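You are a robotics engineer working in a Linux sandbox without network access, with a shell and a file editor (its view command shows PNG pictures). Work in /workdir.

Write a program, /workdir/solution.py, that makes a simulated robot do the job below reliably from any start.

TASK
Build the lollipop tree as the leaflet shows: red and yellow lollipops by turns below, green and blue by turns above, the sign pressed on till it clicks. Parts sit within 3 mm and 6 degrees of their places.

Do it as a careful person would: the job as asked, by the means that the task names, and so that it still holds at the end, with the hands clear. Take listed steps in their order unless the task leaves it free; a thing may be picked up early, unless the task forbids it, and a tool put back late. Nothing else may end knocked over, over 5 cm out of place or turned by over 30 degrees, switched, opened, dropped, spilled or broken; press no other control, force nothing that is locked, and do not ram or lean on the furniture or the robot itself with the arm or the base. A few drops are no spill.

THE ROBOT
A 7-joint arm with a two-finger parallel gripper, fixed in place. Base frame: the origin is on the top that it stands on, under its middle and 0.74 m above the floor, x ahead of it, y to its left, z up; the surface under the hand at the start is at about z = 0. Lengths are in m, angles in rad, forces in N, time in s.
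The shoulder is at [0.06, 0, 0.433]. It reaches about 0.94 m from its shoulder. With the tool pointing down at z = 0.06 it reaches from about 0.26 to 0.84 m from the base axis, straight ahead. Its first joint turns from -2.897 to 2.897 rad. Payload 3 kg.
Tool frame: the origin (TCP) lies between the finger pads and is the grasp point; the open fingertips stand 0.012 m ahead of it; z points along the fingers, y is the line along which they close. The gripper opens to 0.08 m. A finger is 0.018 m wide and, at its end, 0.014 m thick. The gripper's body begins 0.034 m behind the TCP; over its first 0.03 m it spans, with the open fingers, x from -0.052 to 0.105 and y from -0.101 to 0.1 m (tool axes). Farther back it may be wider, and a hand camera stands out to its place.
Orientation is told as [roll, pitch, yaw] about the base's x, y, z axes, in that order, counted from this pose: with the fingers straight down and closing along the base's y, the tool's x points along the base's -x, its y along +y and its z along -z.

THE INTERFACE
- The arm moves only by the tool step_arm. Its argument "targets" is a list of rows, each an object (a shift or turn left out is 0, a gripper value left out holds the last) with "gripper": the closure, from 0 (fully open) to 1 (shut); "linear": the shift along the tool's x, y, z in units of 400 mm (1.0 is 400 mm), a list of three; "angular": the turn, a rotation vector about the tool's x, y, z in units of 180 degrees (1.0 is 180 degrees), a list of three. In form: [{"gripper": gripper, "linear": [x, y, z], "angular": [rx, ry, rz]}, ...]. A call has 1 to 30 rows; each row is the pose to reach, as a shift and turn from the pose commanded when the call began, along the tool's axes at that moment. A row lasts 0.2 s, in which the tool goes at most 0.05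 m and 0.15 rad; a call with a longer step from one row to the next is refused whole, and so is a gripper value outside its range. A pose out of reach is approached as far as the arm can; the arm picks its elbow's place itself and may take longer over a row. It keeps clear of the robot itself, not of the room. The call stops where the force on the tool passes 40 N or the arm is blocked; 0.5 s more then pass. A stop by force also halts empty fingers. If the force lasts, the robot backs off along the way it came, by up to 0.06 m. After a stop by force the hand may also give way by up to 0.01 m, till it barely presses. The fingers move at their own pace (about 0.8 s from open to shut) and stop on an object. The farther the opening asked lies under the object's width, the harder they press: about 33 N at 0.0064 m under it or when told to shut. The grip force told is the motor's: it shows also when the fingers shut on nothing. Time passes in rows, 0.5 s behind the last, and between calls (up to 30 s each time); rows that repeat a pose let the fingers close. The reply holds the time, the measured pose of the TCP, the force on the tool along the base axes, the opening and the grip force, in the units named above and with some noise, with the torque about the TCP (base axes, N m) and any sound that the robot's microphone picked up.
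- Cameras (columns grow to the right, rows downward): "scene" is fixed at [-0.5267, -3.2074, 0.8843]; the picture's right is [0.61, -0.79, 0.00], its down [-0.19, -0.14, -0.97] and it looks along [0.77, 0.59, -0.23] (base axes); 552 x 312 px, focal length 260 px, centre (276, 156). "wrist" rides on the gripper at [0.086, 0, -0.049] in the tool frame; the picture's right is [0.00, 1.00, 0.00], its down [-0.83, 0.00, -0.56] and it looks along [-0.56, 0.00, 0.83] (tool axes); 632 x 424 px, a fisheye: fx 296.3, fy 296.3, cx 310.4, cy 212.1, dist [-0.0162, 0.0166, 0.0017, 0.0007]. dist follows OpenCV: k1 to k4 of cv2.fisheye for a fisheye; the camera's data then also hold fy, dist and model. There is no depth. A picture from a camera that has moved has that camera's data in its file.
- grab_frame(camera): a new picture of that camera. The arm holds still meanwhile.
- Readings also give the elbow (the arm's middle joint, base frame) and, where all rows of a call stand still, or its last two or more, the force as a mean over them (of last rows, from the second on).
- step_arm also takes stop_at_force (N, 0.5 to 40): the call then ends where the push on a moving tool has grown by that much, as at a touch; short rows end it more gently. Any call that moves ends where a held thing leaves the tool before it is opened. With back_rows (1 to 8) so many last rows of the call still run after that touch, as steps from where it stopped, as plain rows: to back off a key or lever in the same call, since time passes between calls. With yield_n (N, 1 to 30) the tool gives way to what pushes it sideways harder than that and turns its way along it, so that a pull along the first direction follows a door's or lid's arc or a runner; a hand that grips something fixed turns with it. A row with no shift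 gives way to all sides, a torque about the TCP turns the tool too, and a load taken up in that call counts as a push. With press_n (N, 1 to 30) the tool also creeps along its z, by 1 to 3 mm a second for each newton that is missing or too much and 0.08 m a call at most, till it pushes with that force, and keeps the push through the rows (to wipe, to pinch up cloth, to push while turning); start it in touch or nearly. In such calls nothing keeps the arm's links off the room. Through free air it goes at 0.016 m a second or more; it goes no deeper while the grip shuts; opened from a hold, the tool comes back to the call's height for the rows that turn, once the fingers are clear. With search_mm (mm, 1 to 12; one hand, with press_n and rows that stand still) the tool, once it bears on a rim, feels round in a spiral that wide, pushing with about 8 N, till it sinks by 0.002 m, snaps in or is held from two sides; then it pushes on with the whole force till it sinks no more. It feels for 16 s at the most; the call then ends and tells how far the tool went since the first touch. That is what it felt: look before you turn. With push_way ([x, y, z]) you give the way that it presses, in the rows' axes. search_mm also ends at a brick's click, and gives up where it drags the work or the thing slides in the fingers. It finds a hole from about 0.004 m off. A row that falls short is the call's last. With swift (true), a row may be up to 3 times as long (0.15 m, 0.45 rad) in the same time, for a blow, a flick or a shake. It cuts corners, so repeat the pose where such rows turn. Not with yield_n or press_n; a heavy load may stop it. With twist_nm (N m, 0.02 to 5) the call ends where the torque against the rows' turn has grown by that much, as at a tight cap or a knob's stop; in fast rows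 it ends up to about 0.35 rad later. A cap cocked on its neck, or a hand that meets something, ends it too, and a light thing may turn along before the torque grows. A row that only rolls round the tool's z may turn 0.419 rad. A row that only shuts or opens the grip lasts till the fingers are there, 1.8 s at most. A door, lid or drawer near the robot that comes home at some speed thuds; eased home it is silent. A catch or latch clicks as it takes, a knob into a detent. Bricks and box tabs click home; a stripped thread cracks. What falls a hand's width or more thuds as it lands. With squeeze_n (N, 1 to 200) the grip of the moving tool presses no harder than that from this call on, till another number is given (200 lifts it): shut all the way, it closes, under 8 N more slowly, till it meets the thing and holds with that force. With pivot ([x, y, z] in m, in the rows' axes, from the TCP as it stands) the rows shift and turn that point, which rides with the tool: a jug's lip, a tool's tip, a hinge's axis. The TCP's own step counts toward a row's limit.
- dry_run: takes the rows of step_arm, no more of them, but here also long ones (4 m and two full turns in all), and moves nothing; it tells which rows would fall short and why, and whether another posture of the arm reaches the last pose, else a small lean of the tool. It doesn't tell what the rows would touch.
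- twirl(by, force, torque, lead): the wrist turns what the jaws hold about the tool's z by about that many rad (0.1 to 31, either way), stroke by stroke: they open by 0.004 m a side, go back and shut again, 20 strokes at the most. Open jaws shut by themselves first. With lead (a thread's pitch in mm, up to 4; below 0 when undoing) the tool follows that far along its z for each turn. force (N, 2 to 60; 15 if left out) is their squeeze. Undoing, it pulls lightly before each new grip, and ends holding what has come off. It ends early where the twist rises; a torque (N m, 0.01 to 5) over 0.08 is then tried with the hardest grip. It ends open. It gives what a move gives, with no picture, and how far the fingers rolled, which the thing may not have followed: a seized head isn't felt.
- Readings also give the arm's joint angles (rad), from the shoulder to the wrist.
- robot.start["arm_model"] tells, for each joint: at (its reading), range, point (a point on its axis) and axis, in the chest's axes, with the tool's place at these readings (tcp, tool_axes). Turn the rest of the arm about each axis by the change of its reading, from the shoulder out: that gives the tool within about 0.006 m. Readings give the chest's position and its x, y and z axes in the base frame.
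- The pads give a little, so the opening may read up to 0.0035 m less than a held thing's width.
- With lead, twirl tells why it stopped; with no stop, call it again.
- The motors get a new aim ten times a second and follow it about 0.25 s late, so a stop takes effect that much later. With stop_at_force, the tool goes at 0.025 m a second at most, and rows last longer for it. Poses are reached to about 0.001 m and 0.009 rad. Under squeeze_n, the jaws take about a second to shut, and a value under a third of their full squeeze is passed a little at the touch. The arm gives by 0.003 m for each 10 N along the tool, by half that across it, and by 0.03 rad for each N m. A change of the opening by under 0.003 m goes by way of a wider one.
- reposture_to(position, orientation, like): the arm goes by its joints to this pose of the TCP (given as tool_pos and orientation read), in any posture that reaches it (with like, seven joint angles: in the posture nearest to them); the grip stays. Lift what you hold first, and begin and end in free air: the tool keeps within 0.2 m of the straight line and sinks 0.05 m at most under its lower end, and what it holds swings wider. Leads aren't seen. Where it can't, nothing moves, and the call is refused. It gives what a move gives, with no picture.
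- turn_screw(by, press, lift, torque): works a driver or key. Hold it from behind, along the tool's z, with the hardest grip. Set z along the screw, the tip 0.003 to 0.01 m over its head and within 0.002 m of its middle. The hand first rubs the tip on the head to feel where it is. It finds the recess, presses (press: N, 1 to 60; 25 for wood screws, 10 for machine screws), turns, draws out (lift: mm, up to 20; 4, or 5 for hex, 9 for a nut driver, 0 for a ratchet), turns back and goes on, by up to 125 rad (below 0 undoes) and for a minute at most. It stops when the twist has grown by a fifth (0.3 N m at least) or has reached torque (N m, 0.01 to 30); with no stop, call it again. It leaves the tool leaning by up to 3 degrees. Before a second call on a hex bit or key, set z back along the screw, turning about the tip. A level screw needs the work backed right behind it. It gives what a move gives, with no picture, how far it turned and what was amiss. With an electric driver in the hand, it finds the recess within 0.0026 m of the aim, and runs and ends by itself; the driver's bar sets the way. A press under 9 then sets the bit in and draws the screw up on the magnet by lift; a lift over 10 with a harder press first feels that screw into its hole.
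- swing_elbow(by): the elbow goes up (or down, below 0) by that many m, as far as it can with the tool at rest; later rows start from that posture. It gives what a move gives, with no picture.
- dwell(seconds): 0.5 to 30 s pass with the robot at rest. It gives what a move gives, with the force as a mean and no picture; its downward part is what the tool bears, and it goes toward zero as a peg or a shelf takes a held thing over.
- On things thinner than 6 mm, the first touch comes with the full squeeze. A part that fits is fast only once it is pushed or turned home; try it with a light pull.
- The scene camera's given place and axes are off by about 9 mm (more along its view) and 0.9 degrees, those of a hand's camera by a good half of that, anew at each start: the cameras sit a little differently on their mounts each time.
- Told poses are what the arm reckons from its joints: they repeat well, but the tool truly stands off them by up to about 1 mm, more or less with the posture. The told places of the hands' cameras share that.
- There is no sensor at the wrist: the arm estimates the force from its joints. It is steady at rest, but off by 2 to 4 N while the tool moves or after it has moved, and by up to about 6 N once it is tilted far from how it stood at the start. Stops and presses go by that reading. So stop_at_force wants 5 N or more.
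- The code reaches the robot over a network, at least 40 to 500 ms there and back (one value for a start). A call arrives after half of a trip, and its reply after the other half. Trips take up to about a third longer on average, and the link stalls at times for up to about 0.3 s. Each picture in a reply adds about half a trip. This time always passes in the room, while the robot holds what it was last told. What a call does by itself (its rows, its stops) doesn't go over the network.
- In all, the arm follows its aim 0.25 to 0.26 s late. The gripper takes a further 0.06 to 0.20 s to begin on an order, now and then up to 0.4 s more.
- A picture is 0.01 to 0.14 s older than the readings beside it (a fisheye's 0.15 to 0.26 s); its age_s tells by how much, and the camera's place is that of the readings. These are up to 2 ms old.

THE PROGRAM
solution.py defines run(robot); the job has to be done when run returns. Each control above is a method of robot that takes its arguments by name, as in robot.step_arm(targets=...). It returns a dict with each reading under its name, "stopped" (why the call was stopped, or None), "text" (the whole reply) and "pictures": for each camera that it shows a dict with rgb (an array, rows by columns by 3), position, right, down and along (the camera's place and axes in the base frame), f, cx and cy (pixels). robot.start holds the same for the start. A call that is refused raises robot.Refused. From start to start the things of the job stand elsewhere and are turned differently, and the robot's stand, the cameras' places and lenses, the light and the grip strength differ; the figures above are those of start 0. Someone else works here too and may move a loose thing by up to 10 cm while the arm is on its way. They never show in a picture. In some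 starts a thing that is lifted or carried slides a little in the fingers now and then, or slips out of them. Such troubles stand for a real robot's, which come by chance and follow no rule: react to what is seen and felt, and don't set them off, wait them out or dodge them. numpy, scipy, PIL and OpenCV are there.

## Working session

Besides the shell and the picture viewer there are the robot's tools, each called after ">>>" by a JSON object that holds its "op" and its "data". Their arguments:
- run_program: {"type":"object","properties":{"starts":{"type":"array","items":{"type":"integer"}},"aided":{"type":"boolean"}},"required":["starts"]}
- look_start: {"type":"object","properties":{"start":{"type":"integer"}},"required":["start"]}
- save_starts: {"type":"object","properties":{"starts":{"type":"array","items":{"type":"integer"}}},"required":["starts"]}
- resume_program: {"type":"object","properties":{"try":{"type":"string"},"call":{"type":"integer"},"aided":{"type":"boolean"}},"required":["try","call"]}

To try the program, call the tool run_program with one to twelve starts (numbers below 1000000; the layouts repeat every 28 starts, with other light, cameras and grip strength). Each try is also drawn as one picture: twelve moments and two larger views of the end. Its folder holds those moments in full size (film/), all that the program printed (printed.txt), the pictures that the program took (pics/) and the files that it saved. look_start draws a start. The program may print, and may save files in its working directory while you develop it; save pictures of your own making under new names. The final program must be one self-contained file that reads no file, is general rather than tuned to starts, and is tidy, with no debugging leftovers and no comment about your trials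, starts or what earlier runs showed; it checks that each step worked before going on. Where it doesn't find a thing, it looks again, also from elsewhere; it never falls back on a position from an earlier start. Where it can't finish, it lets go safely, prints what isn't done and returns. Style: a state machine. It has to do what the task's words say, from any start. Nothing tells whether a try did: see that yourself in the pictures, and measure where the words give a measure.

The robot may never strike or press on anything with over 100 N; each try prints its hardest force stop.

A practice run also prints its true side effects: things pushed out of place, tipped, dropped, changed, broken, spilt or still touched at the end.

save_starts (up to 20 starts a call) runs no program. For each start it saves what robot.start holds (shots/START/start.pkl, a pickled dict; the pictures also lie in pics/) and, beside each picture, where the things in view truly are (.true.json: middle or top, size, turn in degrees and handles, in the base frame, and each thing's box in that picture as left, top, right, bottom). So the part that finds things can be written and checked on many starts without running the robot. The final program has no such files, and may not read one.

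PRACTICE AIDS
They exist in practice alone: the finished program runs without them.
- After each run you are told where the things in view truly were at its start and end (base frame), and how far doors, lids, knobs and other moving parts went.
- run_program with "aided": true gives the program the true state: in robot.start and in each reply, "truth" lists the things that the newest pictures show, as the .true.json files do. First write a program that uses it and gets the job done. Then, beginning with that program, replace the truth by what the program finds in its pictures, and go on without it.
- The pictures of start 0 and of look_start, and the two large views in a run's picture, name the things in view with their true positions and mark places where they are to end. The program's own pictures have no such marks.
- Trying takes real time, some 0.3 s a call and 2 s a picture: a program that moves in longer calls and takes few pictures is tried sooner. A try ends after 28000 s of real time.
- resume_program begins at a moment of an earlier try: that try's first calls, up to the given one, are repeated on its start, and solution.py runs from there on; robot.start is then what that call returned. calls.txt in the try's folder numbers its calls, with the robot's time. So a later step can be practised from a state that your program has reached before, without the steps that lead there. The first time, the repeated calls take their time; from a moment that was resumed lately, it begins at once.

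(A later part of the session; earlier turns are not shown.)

View /workdir/tmp/m1.png

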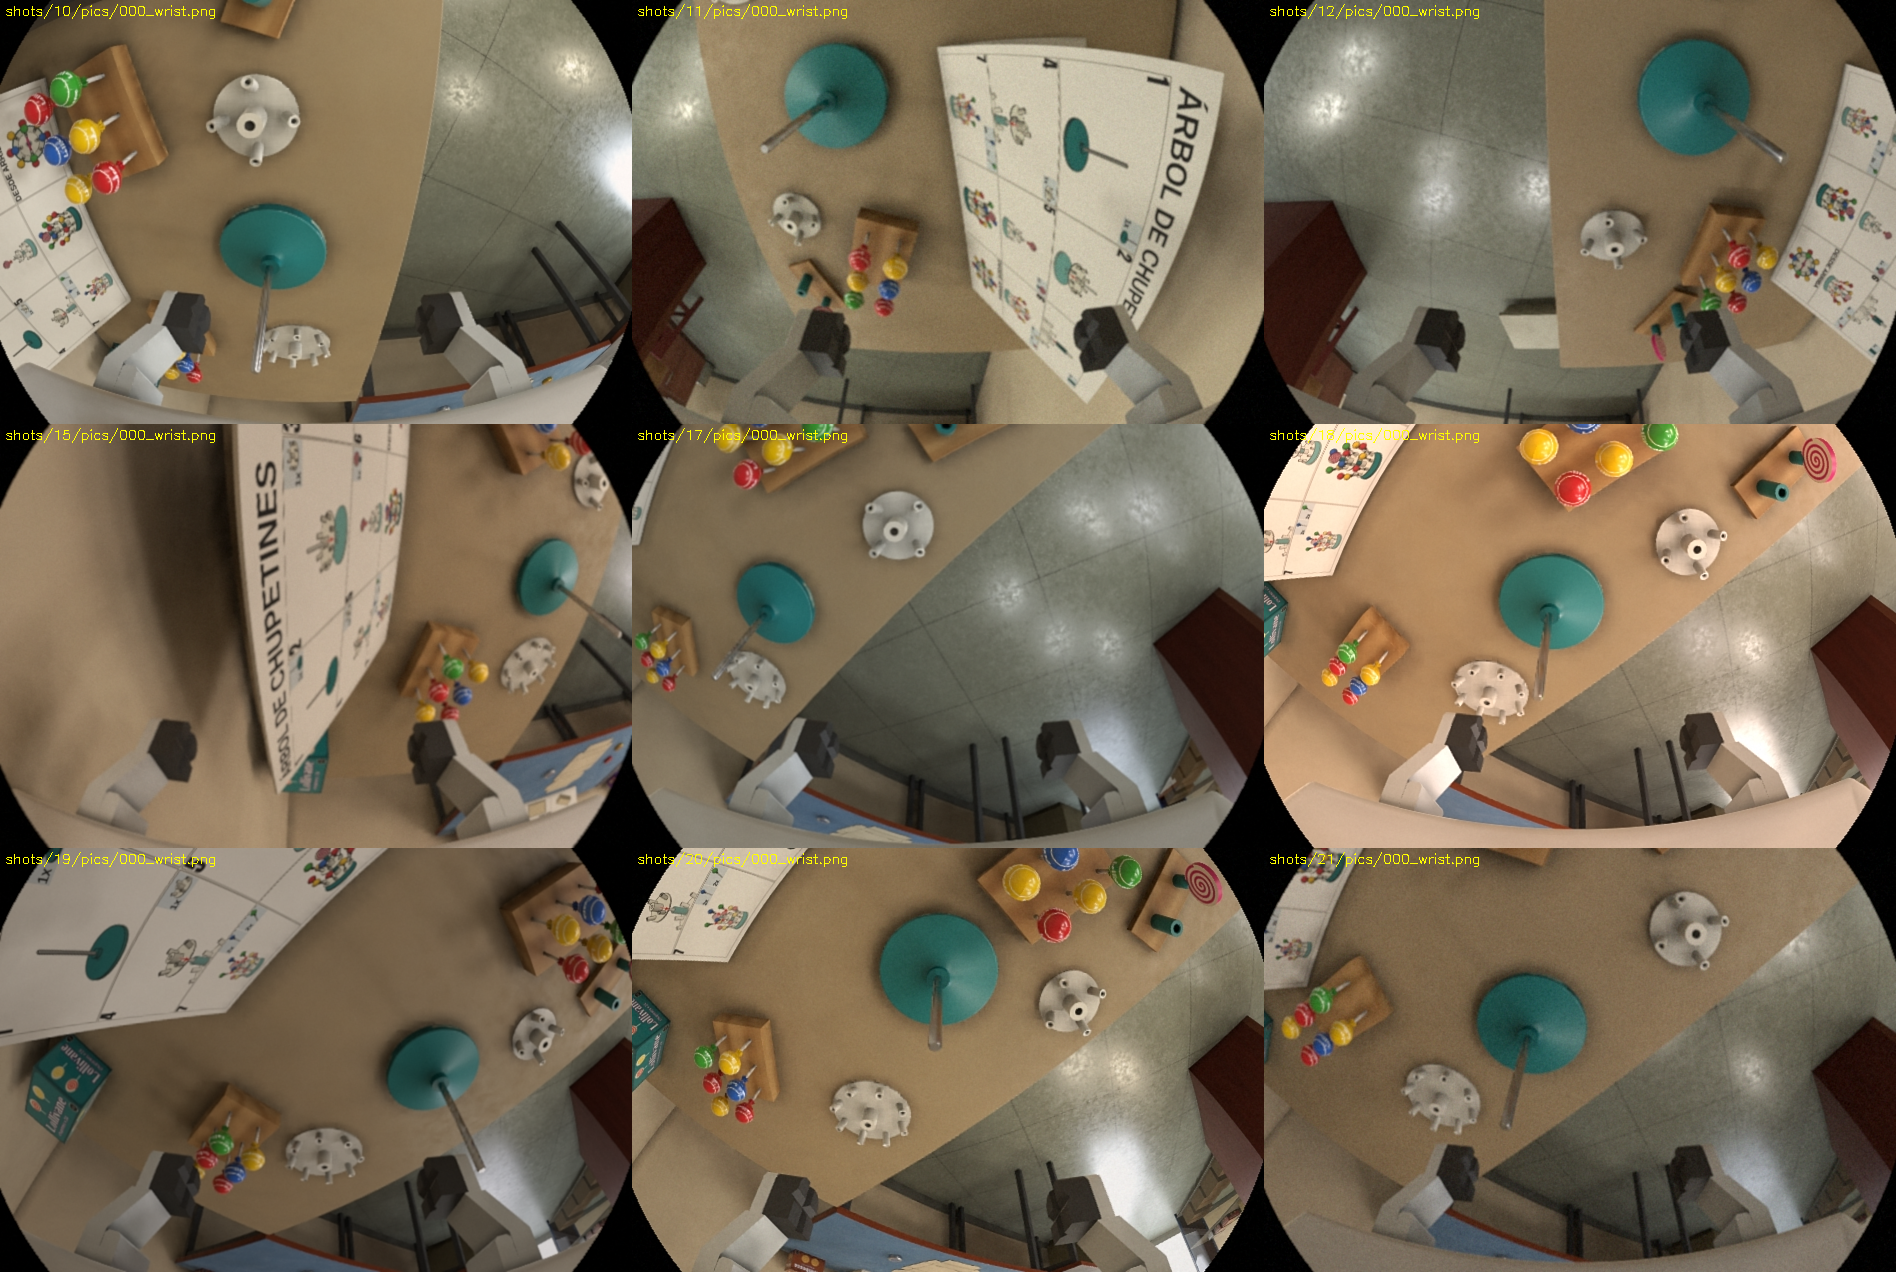

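View /workdir/tmp/m2.png

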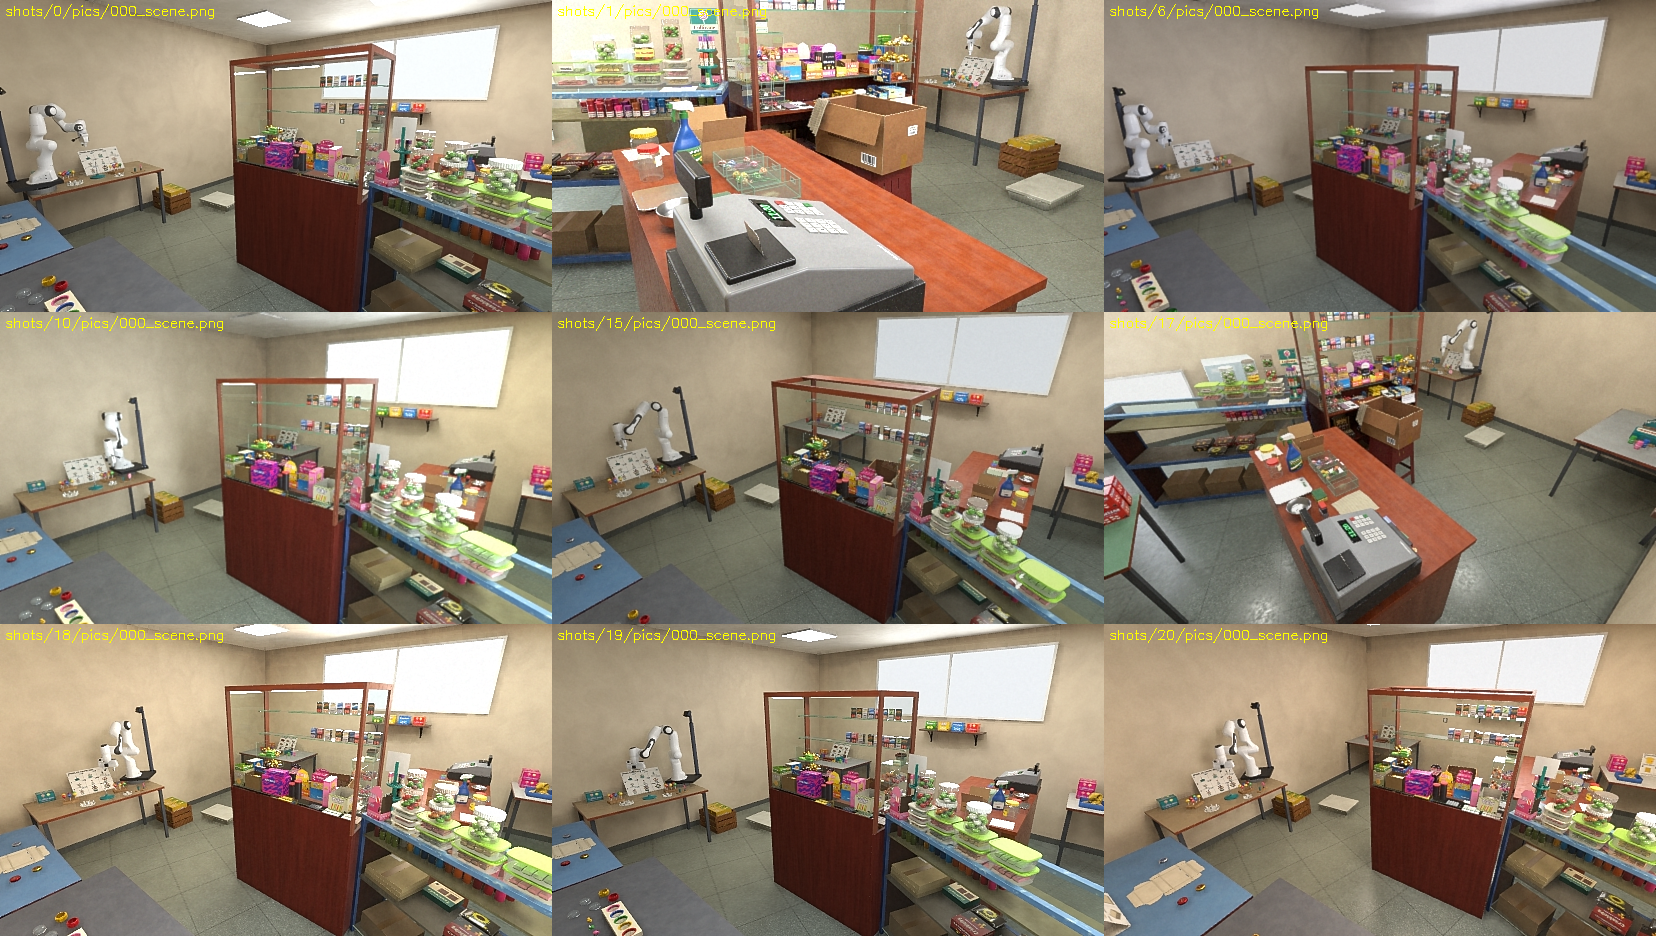

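```bash
cd /workdir; cat > lib0.py <<'EOF'
import numpy as np, cv2, pickle, json, time, os
from scipy.spatial.transform import Rotation as Rot
R0=np.diag([-1.,1,-1])
def rotz(a): return Rot.from_rotvec([0,0,a]).as_matrix()
def roty(a): return Rot.from_rotvec([0,a,0]).as_matrix()
def rotx(a): return Rot.from_rotvec([a,0,0]).as_matrix()
def down(yaw,pitch=0.): return rotz(yaw)@roty(-pitch)@R0
class Arm:
    def __init__(s,robot):
        s.r=robot; s.last=robot.start; s.sync(); s.n=0
    def meas(s):
        return np.array(s.last['tool_pos'],float), Rot.from_euler('xyz',s.last['orientation']).as_matrix()@R0
    def sync(s): s.p,s.R=s.meas()
    def rows(s,poses,grip=None):
        out=[]
        for p,R in poses:
            row={'linear':(s.R.T@(p-s.p)/0.4).tolist(),'angular':(Rot.from_matrix(s.R.T@R).as_rotvec()/np.pi).tolist()}
            if grip is not None: row['gripper']=grip
            out.append(row)
        return out
    def go(s,p,R=None,grip=None,step=0.045,**kw):
        p=np.array(p,float); R=s.R if R is None else R
        rv=Rot.from_matrix(s.R.T@R).as_rotvec()
        n=max(1,int(np.ceil(max(np.linalg.norm(p-s.p)/step,np.linalg.norm(rv)/0.14))))
        poses=[(s.p+(p-s.p)*k/n,s.R@Rot.from_rotvec(rv*k/n).as_matrix()) for k in range(1,n+1)]
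        for i in range(0,n,30):
            ch=poses[i:i+30]
            s.last=s.r.step_arm(targets=s.rows(ch,grip),**kw)
            if s.last['stopped']:
                print('STOP',s.last['text']); s.sync(); return False
            s.p,s.R=ch[-1]
        return True
    def snap(s,name):
        s.last=s.r.grab_frame(camera='wrist')
        pickle.dump(s.last,open(name+'.pkl','wb'))
        return s.last
CAM=np.array([0.086,0,-0.049])
def look_pose(target,dist,yaw,pitch):
    R=down(yaw,pitch); al=R@np.array([-0.56,0,0.83])
    return np.array(target)-al*dist-R@CAM,R
EOF
cat lib0.py > solution.py; cat >> solution.py <<'EOF'
def run(robot):
    print(os.getcwd(), os.listdir('.'))
    a=Arm(robot)
    print([m for m in dir(robot) if not m.startswith('_')])
    a.go([0.55,0.1,0.36],down(1.6))
    print(a.last['text'], list(a.last['pictures'].keys()))
    r=a.snap('a0'); print(r['text'])
    L=[t for t in r['truth'] if t['name']=='leaflet'] if isinstance(r['truth'],list) else r['truth']
    print(L)
    for i,x in enumerate([0.48,0.6,0.72]):
        p,R=look_pose([x,0.33,0.17],0.24,1.65,0.4)
        print(p)
        a.go(p,R); a.snap(f'l{i}')
        print(a.last['text'])
    a.go([0.55,0.1,0.36],down(1.6))
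    a.go([0.55,0.1,0.36],down(0))
EOF
```

```text
(no output)
```

>>> {"op": "run_program", "data": {"starts": [0], "aided": true}}

```text
start 0: the program ran to its end; ended at 14 s after 10 calls; force stops 0; side effects: none; picture: runs/004_start0/film.png
truly, at the start (base frame, m): tree foot middle [0.492, 0.076, 0.093], turned 13.0 degrees; large lollipop middle [0.21, 0.161, 0.055], turned 14.0 degrees; large lollipop middle [0.709, 0.096, 0.055], turned 69.0 degrees; large lollipop middle [0.245, 0.221, 0.055], turned 94.0 degrees; large lollipop middle [0.644, 0.115, 0.055], turned 149.0 degrees; large lollipop middle [0.728, 0.162, 0.055], turned -171.0 degrees; large lollipop middle [0.303, 0.185, 0.055], turned -146.0 degrees; large lollipop middle [0.669, 0.072, 0.055], turned -91.0 degrees; large lollipop middle [0.198, 0.209, 0.055], turned -66.0 degrees; large tier middle [0.262, 0.004, 0.017], turned -18.0 degrees; large lollipop middle [0.752, 0.119, 0.055], turned 29.0 degrees; large lollipop middle [0.256, 0.173, 0.055], turned 54.0 degrees; large lollipop middle [0.291, 0.233, 0.055], turned 94.0 degrees; large lollipop middle [0.686, 0.139, 0.055], turned 149.0 degrees; small tier middle [0.665, -0.045, 0.017], turned -10.0 degrees; spacer tube middle [0.839, -0.059, 0.034], turned 2.0 degrees
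truly, at the end (base frame, m): tree foot middle [0.492, 0.076, 0.093], turned 13.0 degrees; large lollipop middle [0.709, 0.096, 0.055], turned 69.0 degrees; large lollipop middle [0.245, 0.221, 0.055], turned 94.0 degrees; large lollipop middle [0.644, 0.115, 0.055], turned 149.0 degrees; large lollipop middle [0.728, 0.162, 0.055], turned -171.0 degrees; large lollipop middle [0.303, 0.185, 0.055], turned -146.0 degrees; large lollipop middle [0.669, 0.072, 0.055], turned -91.0 degrees; large tier middle [0.262, 0.004, 0.017], turned -18.0 degrees; large lollipop middle [0.752, 0.119, 0.055], turned 29.0 degrees; large lollipop middle [0.256, 0.173, 0.055], turned 54.0 degrees; large lollipop middle [0.291, 0.233, 0.055], turned 94.0 degrees; large lollipop middle [0.686, 0.139, 0.055], turned 149.0 degrees; small tier middle [0.665, -0.045, 0.017], turned -10.0 degrees; spacer tube middle [0.839, -0.059, 0.034], turned 2.0 degrees; swirl sign middle [0.909, -0.056, 0.051], turned 62.0 degrees; lollipop block middle [0.698, 0.117, 0.015], turned 29.0 degrees
/workdir/runs/004_start0 ['.link', 'solution.py', 'printed.txt', 'pics']
['Refused', 'start']
clock: 3.0
tool_pos: [0.5493, 0.0998, 0.3602]
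orientation: [0.0, -0.007, 1.6]
contact_force: [-1.5, 0.7, -1.0]
moment: [-0.15, 0.07, 0.01]
finger_gap: 0.08
grip_force: 0.1
joint angles: [0.426, -0.056, -0.225, 2.33, -0.009, 0.866, -1.395]
elbow: [0.1251, 0.0092, 0.753]
joints allow a turn about the tool's z of: [3.316, -2.269]
chest position: [0.0001, -0.0, 0.4331]
chest axes: [[1.0, 0.0, 0.0], [0.0, 1.0, 0.0], [0.0, 0.0, 1.0]] []
taken
[]
[0.48815499 0.22725313 0.28949551]
taken
[0.60815499 0.22725313 0.28949551]
taken
[0.72815499 0.22725313 0.28949551]
taken
```

```bash
cd /workdir; ls -R runs/004_start0 | head -60; cat runs/004_start0/calls.txt; python3 - <<'EOF'
import pickle,cv2,numpy as np
ims=[]
for n in ['a0','l0','l1','l2']:
    d=pickle.load(open(f'runs/004_start0/{n}.pkl','rb'))
    print(d.keys())
    im=d['pictures']['wrist']['rgb'][::-1,::-1,::-1]
    ims.append(cv2.resize(im,None,fx=1.5,fy=1.5,interpolation=cv2.INTER_CUBIC))
cv2.imwrite('tmp/m1.png',np.vstack([np.hstack(ims[:2]),np.hstack(ims[2:])]))
EOF
```

```text
runs/004_start0:
a0.pkl
calls.txt
film
film.png
l0.pkl
l1.pkl
l2.pkl
pics
printed.txt
solution.py

runs/004_start0/film:
00_0s.png
01_0s.png
02_5s.png
03_5s.png
04_5s.png
05_5s.png
06_10s.png
07_10s.png
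08_10s.png
09_10s.png
10_14s.png
11_14s.png

runs/004_start0/pics:
000_scene.json
000_scene.png
000_wrist.json
000_wrist.png
002_wrist.json
002_wrist.png
004_wrist.json
004_wrist.png
007_wrist.json
007_wrist.png
009_wrist.json
009_wrist.png
1 3.0 s step_arm
2 3.3 s grab_frame
3 4.9 s step_arm
4 5.1 s grab_frame
5 6.5 s step_arm
6 6.8 s grab_frame
7 8.2 s step_arm
8 8.4 s grab_frame
9 10.4 s step_arm
10 13.6 s step_arm
dict_keys(['stopped', 'text', 'taken', 'truth', 'pictures'])
dict_keys(['stopped', 'text', 'taken', 'truth', 'pictures'])
dict_keys(['stopped', 'text', 'taken', 'truth', 'pictures'])
dict_keys(['stopped', 'text', 'taken', 'truth', 'pictures'])
```

View /workdir/tmp/m1.png

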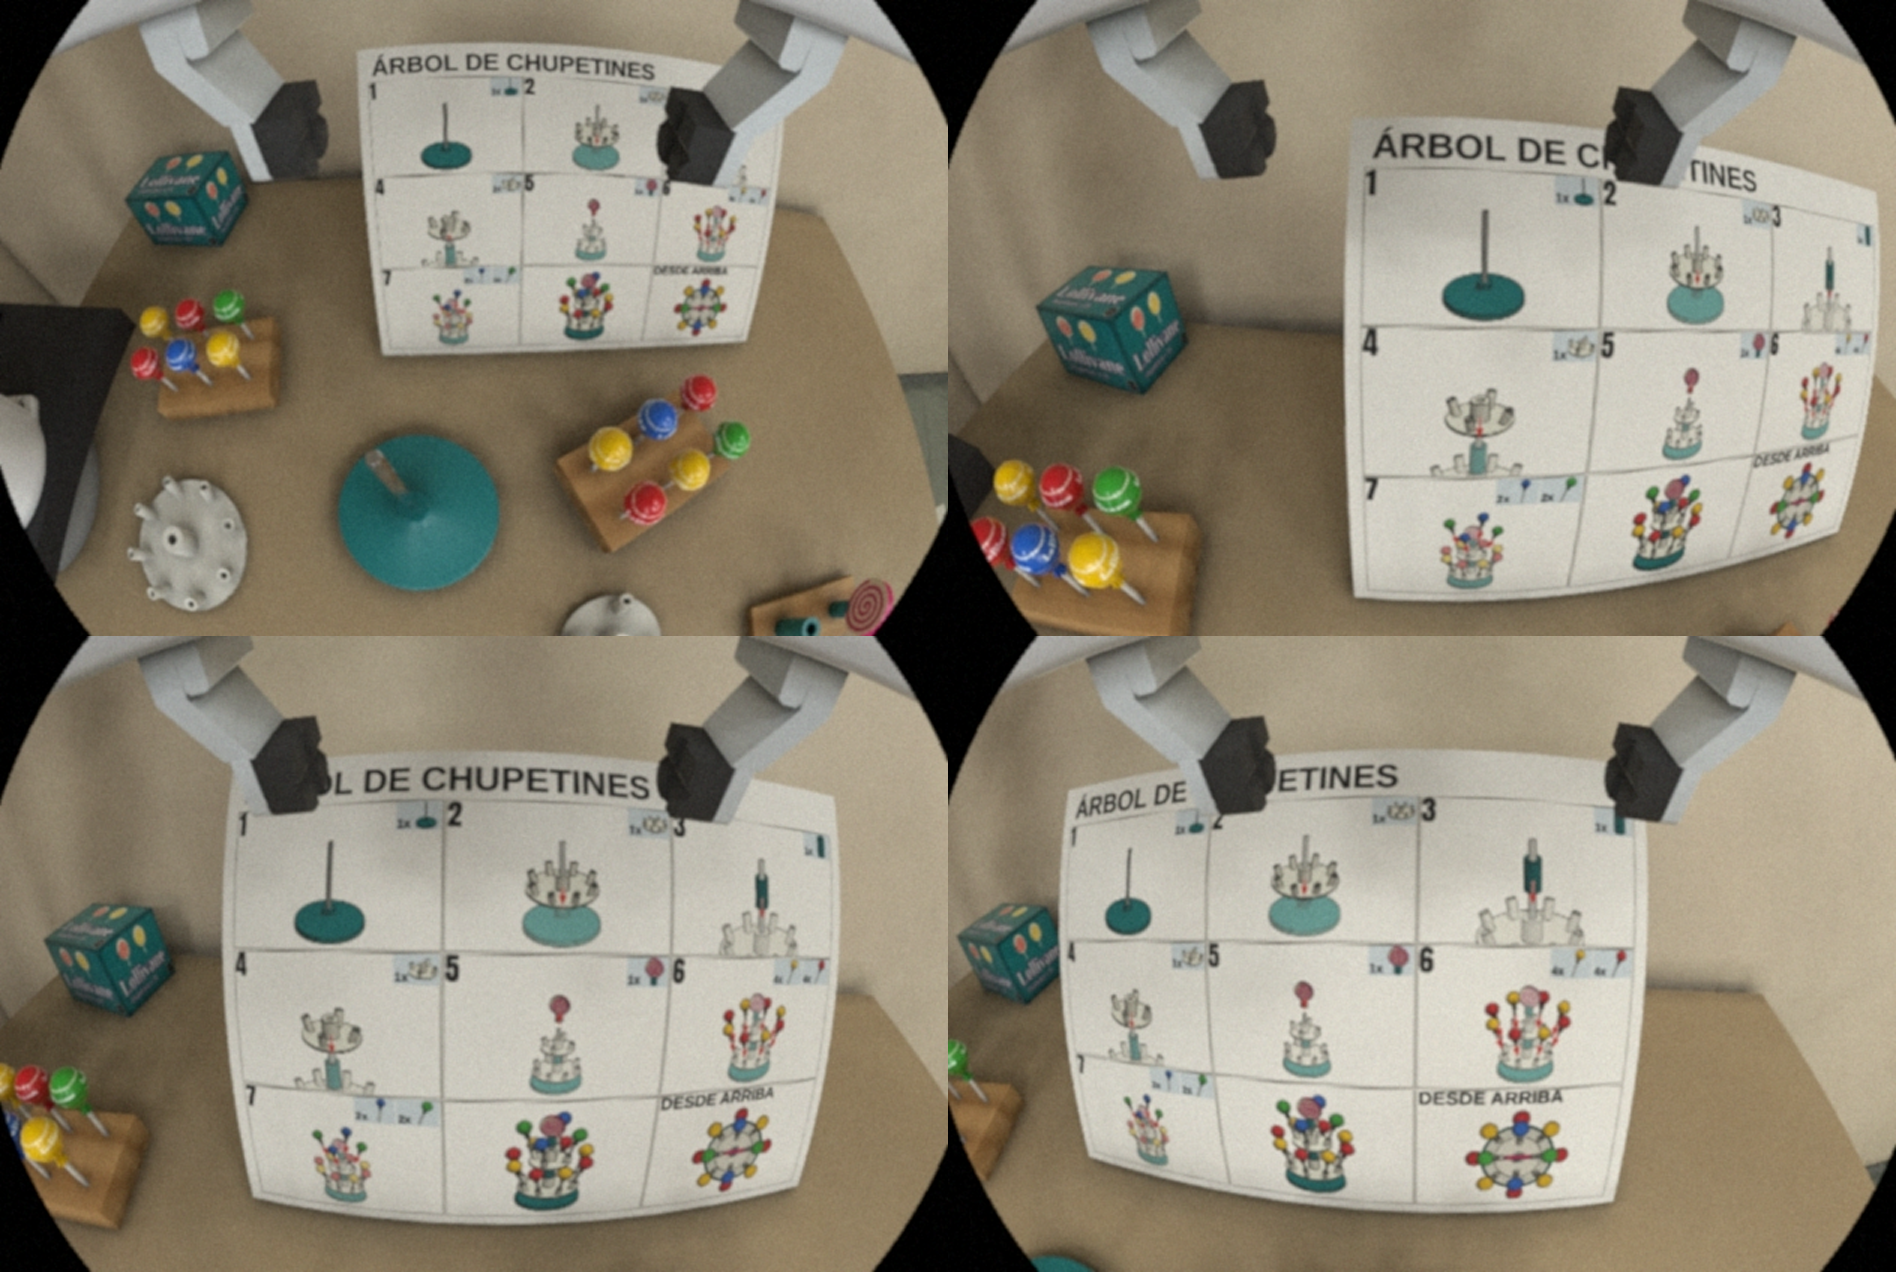

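View /workdir/runs/004_start0/film.png

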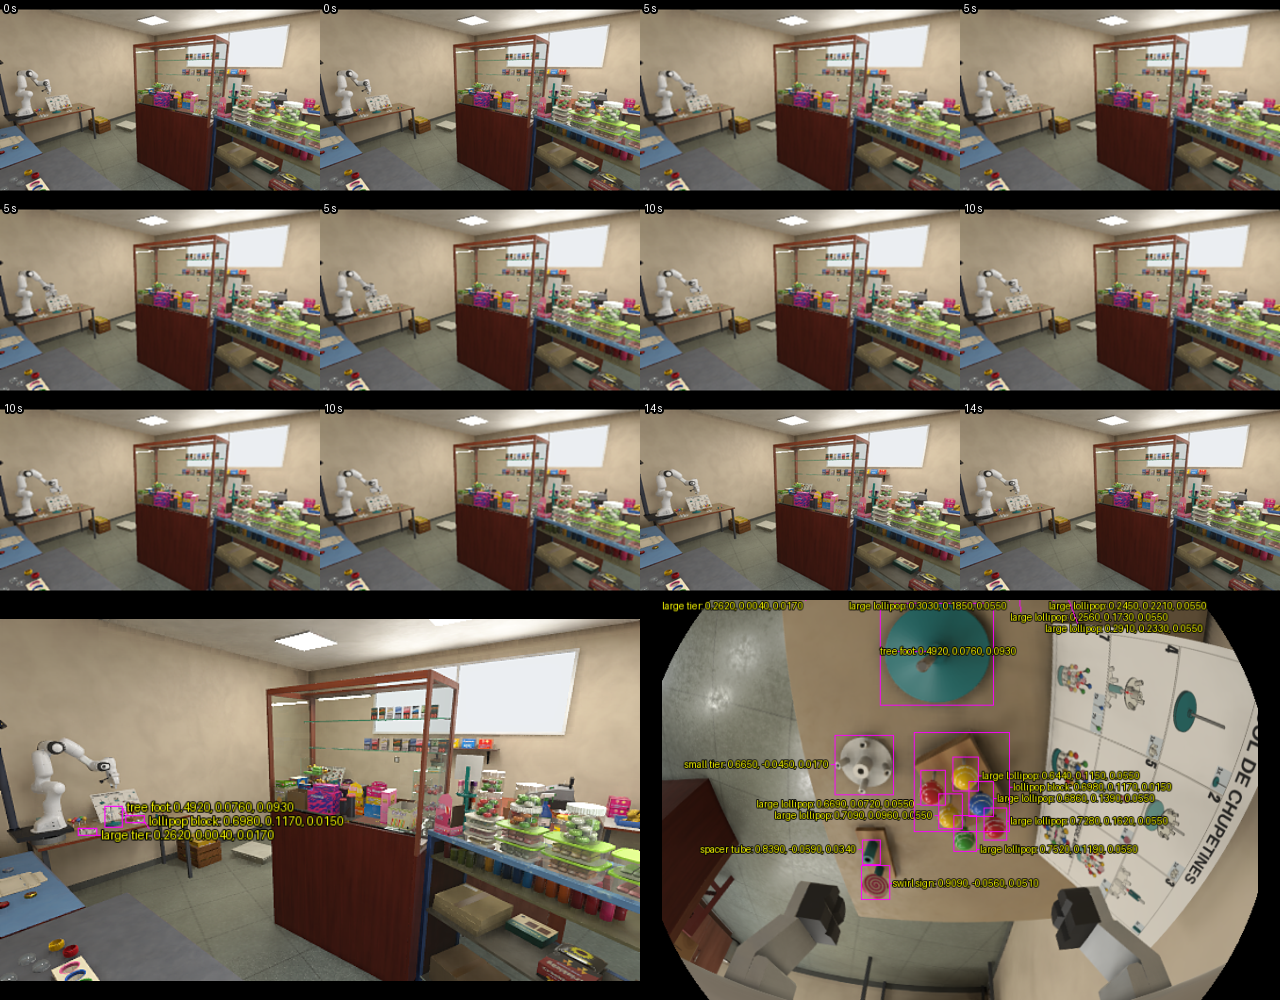

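```bash
cd /workdir; python3 - <<'EOF'
import pickle,cv2,numpy as np
for n in ['a0','l1']:
    d=pickle.load(open(f'runs/004_start0/{n}.pkl','rb'))
    print(d['taken'])
    for t in d['truth']:
        if t['name']!='large lollipop': print(t)
    print({k:v for k,v in d['pictures']['wrist'].items() if k!='rgb'})
EOF
python3 -c "
import cv2
print(cv2.imread('/workdir/runs/004_start0/film/11_14s.png').shape)"; cat runs/004_start0/.link 2>/dev/null | head -c 300
```

```text
{'name': 'tree foot', 'centre': [0.492, 0.076, 0.093], 'size': [0.144, 0.144, 0.185], 'yaw': 13.0, 'tilt': 0, 'foot_top_z': [0.0, 0.185]}
{'name': 'large tier', 'centre': [0.262, 0.004, 0.017], 'size': [0.138, 0.138, 0.034], 'yaw': -18.0, 'tilt': 0, 'foot_top_z': [0.0, 0.034]}
{'name': 'small tier', 'centre': [0.665, -0.045, 0.017], 'size': [0.096, 0.096, 0.034], 'yaw': -10.0, 'tilt': 0, 'foot_top_z': [0.0, 0.034]}
{'name': 'spacer tube', 'centre': [0.839, -0.059, 0.034], 'size': [0.022, 0.022, 0.044], 'yaw': 2.0, 'tilt': 0, 'foot_top_z': [0.012, 0.056]}
{'position': array([0.5523, 0.0131, 0.4084]), 'right': array([-0.9997, -0.0266, -0.0011]), 'down': array([-0.0225,  0.8235,  0.5669]), 'along': array([-0.0142,  0.5667, -0.8238]), 'f': 296.3, 'cx': 310.4, 'cy': 212.1, 'fy': 296.3, 'dist': array([-0.0162,  0.0166,  0.0017,  0.0007]), 'model': 'fisheye', 'age_s': 0.198}

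{'name': 'tree foot', 'centre': [0.492, 0.076, 0.093], 'size': [0.144, 0.144, 0.185], 'yaw': 13.0, 'tilt': 0, 'foot_top_z': [0.0, 0.185]}
{'name': 'large tier', 'centre': [0.262, 0.004, 0.017], 'size': [0.138, 0.138, 0.034], 'yaw': -18.0, 'tilt': 0, 'foot_top_z': [0.0, 0.034]}
{'name': 'leaflet', 'centre': [0.64, 0.347, 0.133], 'size': [0.42, 0.193, 0.265], 'yaw': 4.0, 'tilt': 0, 'foot_top_z': [0.0, 0.265]}
{'name': 'lollipop block', 'centre': [0.698, 0.117, 0.015], 'size': [0.144, 0.096, 0.03], 'yaw': 29.0, 'tilt': 0, 'foot_top_z': [0.0, 0.03]}
{'position': array([0.6163, 0.1289, 0.3011]), 'right': array([-0.9967, -0.0804, -0.0026]), 'down': array([-0.046 ,  0.5431,  0.8384]), 'along': array([-0.0661,  0.8358, -0.5451]), 'f': 296.3, 'cx': 310.4, 'cy': 212.1, 'fy': 296.3, 'dist': array([-0.0162,  0.0166,  0.0017,  0.0007]), 'model': 'fisheye', 'age_s': 0.203}
(400, 640, 3)
```

```bash
cd /workdir; cat lib0.py > solution.py; cat >> solution.py <<'EOF'
def run(robot):
    a=Arm(robot)
    k=[0]
    def view(name,t,d,yaw,pitch,via=0.3):
        p,R=look_pose(t,d,yaw,pitch)
        print(name,k[0],p.round(3))
        if via:
            a.go([a.p[0],a.p[1],max(via,a.p[2])]); a.go([p[0],p[1],max(via,p[2])],R)
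        a.go(p,R); a.go(p,R)
        st=dict(a.last)
        r=robot.grab_frame(camera='wrist'); st.update(r)
        pickle.dump(st,open(f'v{k[0]:02d}_{name}.pkl','wb')); k[0]+=1
    S=[0.47,0.032,0.017]
    view('small',S,0.17,0.9,0.0)
    view('small',S,0.15,0.9,-0.4,0)
    view('small',S,0.17,-0.5,0.0,0)
    view('small',S,0.17,-2.0,0.0)
    P=[0.345,0.115,0.04]
    view('peg',P,0.18,-2.0,0.0)
    view('peg',P,0.18,-2.4,0.5,0)
    view('peg',P,0.18,2.0,0.0)
    view('peg',P,0.18,0.5,-0.4,0)
    F=[0.531,-0.127,0.1]
    view('foot',F,0.24,-2.0,0.0)
    view('foot',F,0.2,-2.3,0.7,0)
    view('foot',[0.531,-0.127,0.185],0.15,-2.3,0.2)
    view('foot',[0.531,-0.127,0.185],0.15,-0.5,-0.2)
    L=[0.725,-0.277,0.017]
    view('large',L,0.2,-0.5,0.0)
    view('large',L,0.17,-2.2,0.0)
    view('large',L,0.17,-2.2,0.5,0)
    view('large',L,0.17,-2.2,-0.5,0)
    a.go([a.p[0],a.p[1],0.3])
EOF
```

```text
(no output)
```

>>> {"op": "run_program", "data": {"starts": [2], "aided": true}}

```text
start 2: the program ran to its end; ended at 76 s after 67 calls; force stops 0; side effects: none; picture: runs/005_start2/film.png
truly, at the start (base frame, m): tree foot middle [0.531, -0.127, 0.093], turned 154.0 degrees; large lollipop middle [0.638, -0.536, 0.055], turned 105.0 degrees; large lollipop middle [0.28, 0.022, 0.055], turned -174.0 degrees; large lollipop middle [0.577, -0.502, 0.055], turned -175.0 degrees; large lollipop middle [0.291, -0.045, 0.055], turned -94.0 degrees; large lollipop middle [0.212, 0.009, 0.055], turned -54.0 degrees; large lollipop middle [0.613, -0.443, 0.055], turned -55.0 degrees; large lollipop middle [0.32, -0.004, 0.055], turned 26.0 degrees; large lollipop middle [0.589, -0.549, 0.055], turned 25.0 degrees; large tier middle [0.725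, -0.277, 0.017], turned 163.0 degrees; large lollipop middle [0.24, 0.051, 0.055], turned 146.0 degrees; large lollipop middle [0.625, -0.491, 0.055], turned 145.0 degrees; large lollipop middle [0.565, -0.456, 0.055], turned -175.0 degrees; large lollipop middle [0.252, -0.018, 0.055], turned -94.0 degrees; small tier middle [0.47, 0.032, 0.017], turned 135.0 degrees; spacer tube middle [0.36, 0.082, 0.034], turned 114.0 degrees
truly, at the end (base frame, m): tree foot middle [0.531, -0.127, 0.093], turned 154.0 degrees; large lollipop middle [0.638, -0.536, 0.055], turned 105.0 degrees; large lollipop middle [0.28, 0.022, 0.055], turned -174.0 degrees; large lollipop middle [0.577, -0.502, 0.055], turned -175.0 degrees; large lollipop middle [0.291, -0.045, 0.055], turned -94.0 degrees; large lollipop middle [0.212, 0.009, 0.055], turned -54.0 degrees; large lollipop middle [0.613, -0.443, 0.055], turned -55.0 degrees; large lollipop middle [0.32, -0.004, 0.055], turned 26.0 degrees; large lollipop middle [0.589, -0.549, 0.055], turned 25.0 degrees; large tier middle [0.725, -0.277, 0.017], turned 163.0 degrees; large lollipop middle [0.24, 0.051, 0.055], turned 146.0 degrees; large lollipop middle [0.625, -0.491, 0.055], turned 145.0 degrees; large lollipop middle [0.565, -0.456, 0.055], turned -175.0 degrees; large lollipop middle [0.252, -0.018, 0.055], turned -94.0 degrees; small tier middle [0.47, 0.032, 0.017], turned 135.0 degrees; spacer tube middle [0.36, 0.082, 0.034], turned 114.0 degrees
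small 0 [0.464 0.025 0.109]
small 1 [0.489 0.056 0.086]
small 2 [0.462 0.036 0.109]
small 3 [0.474 0.04  0.109]
peg 4 [0.351 0.128 0.14 ]
peg 5 [0.39  0.156 0.121]
peg 6 [0.351 0.102 0.14 ]
peg 7 [0.367 0.127 0.138]
foot 8 [ 0.551 -0.083  0.25 ]
foot 9 [ 0.594 -0.056  0.173]
foot 10 [ 0.54  -0.117  0.259]
foot 11 [ 0.546 -0.135  0.259]
large 12 [ 0.702 -0.265  0.134]
large 13 [ 0.73  -0.27   0.109]
large 14 [ 0.756 -0.235  0.093]
large 15 [ 0.704 -0.306  0.102]
```

```bash
cd /workdir; cat > show.py <<'EOF'
import pickle,cv2,numpy as np,sys,glob
def load(f):
    if f.endswith('.png'): return cv2.imread(f)
    d=pickle.load(open(f,'rb'))
    if 'pictures' in d: d=d['pictures']['wrist']
    return np.ascontiguousarray(d['rgb'][:,:,::-1])
def grid(ims,cols,out='tmp/m1.png'):
    ims=list(ims)
    while len(ims)%cols: ims.append(np.zeros_like(ims[0]))
    cv2.imwrite(out,np.vstack([np.hstack(ims[r:r+cols]) for r in range(0,len(ims),cols)]))
def crop(im,cx,cy,w,h,sc,flip=True,label=''):
    c=cv2.getRectSubPix(im,(w,h),(float(cx),float(cy)))
    if flip: c=c[::-1,::-1]
    c=cv2.resize(c,None,fx=sc,fy=sc,interpolation=cv2.INTER_CUBIC)
    cv2.putText(c,label,(4,14),0,0.5,(0,255,255),1)
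    return c
if __name__=='__main__':
    cols,cx,cy,w,h=map(int,sys.argv[1:6]); sc=float(sys.argv[6])
    grid([crop(load(f),cx,cy,w,h,sc,label=f.split('/')[-1]) for f in sys.argv[7:]],cols)
EOF
python3 show.py 4 310 212 300 300 1.6 runs/005_start2/v0[0-9]*.pkl runs/005_start2/v1*.pkl
```

```text
(no output)
```

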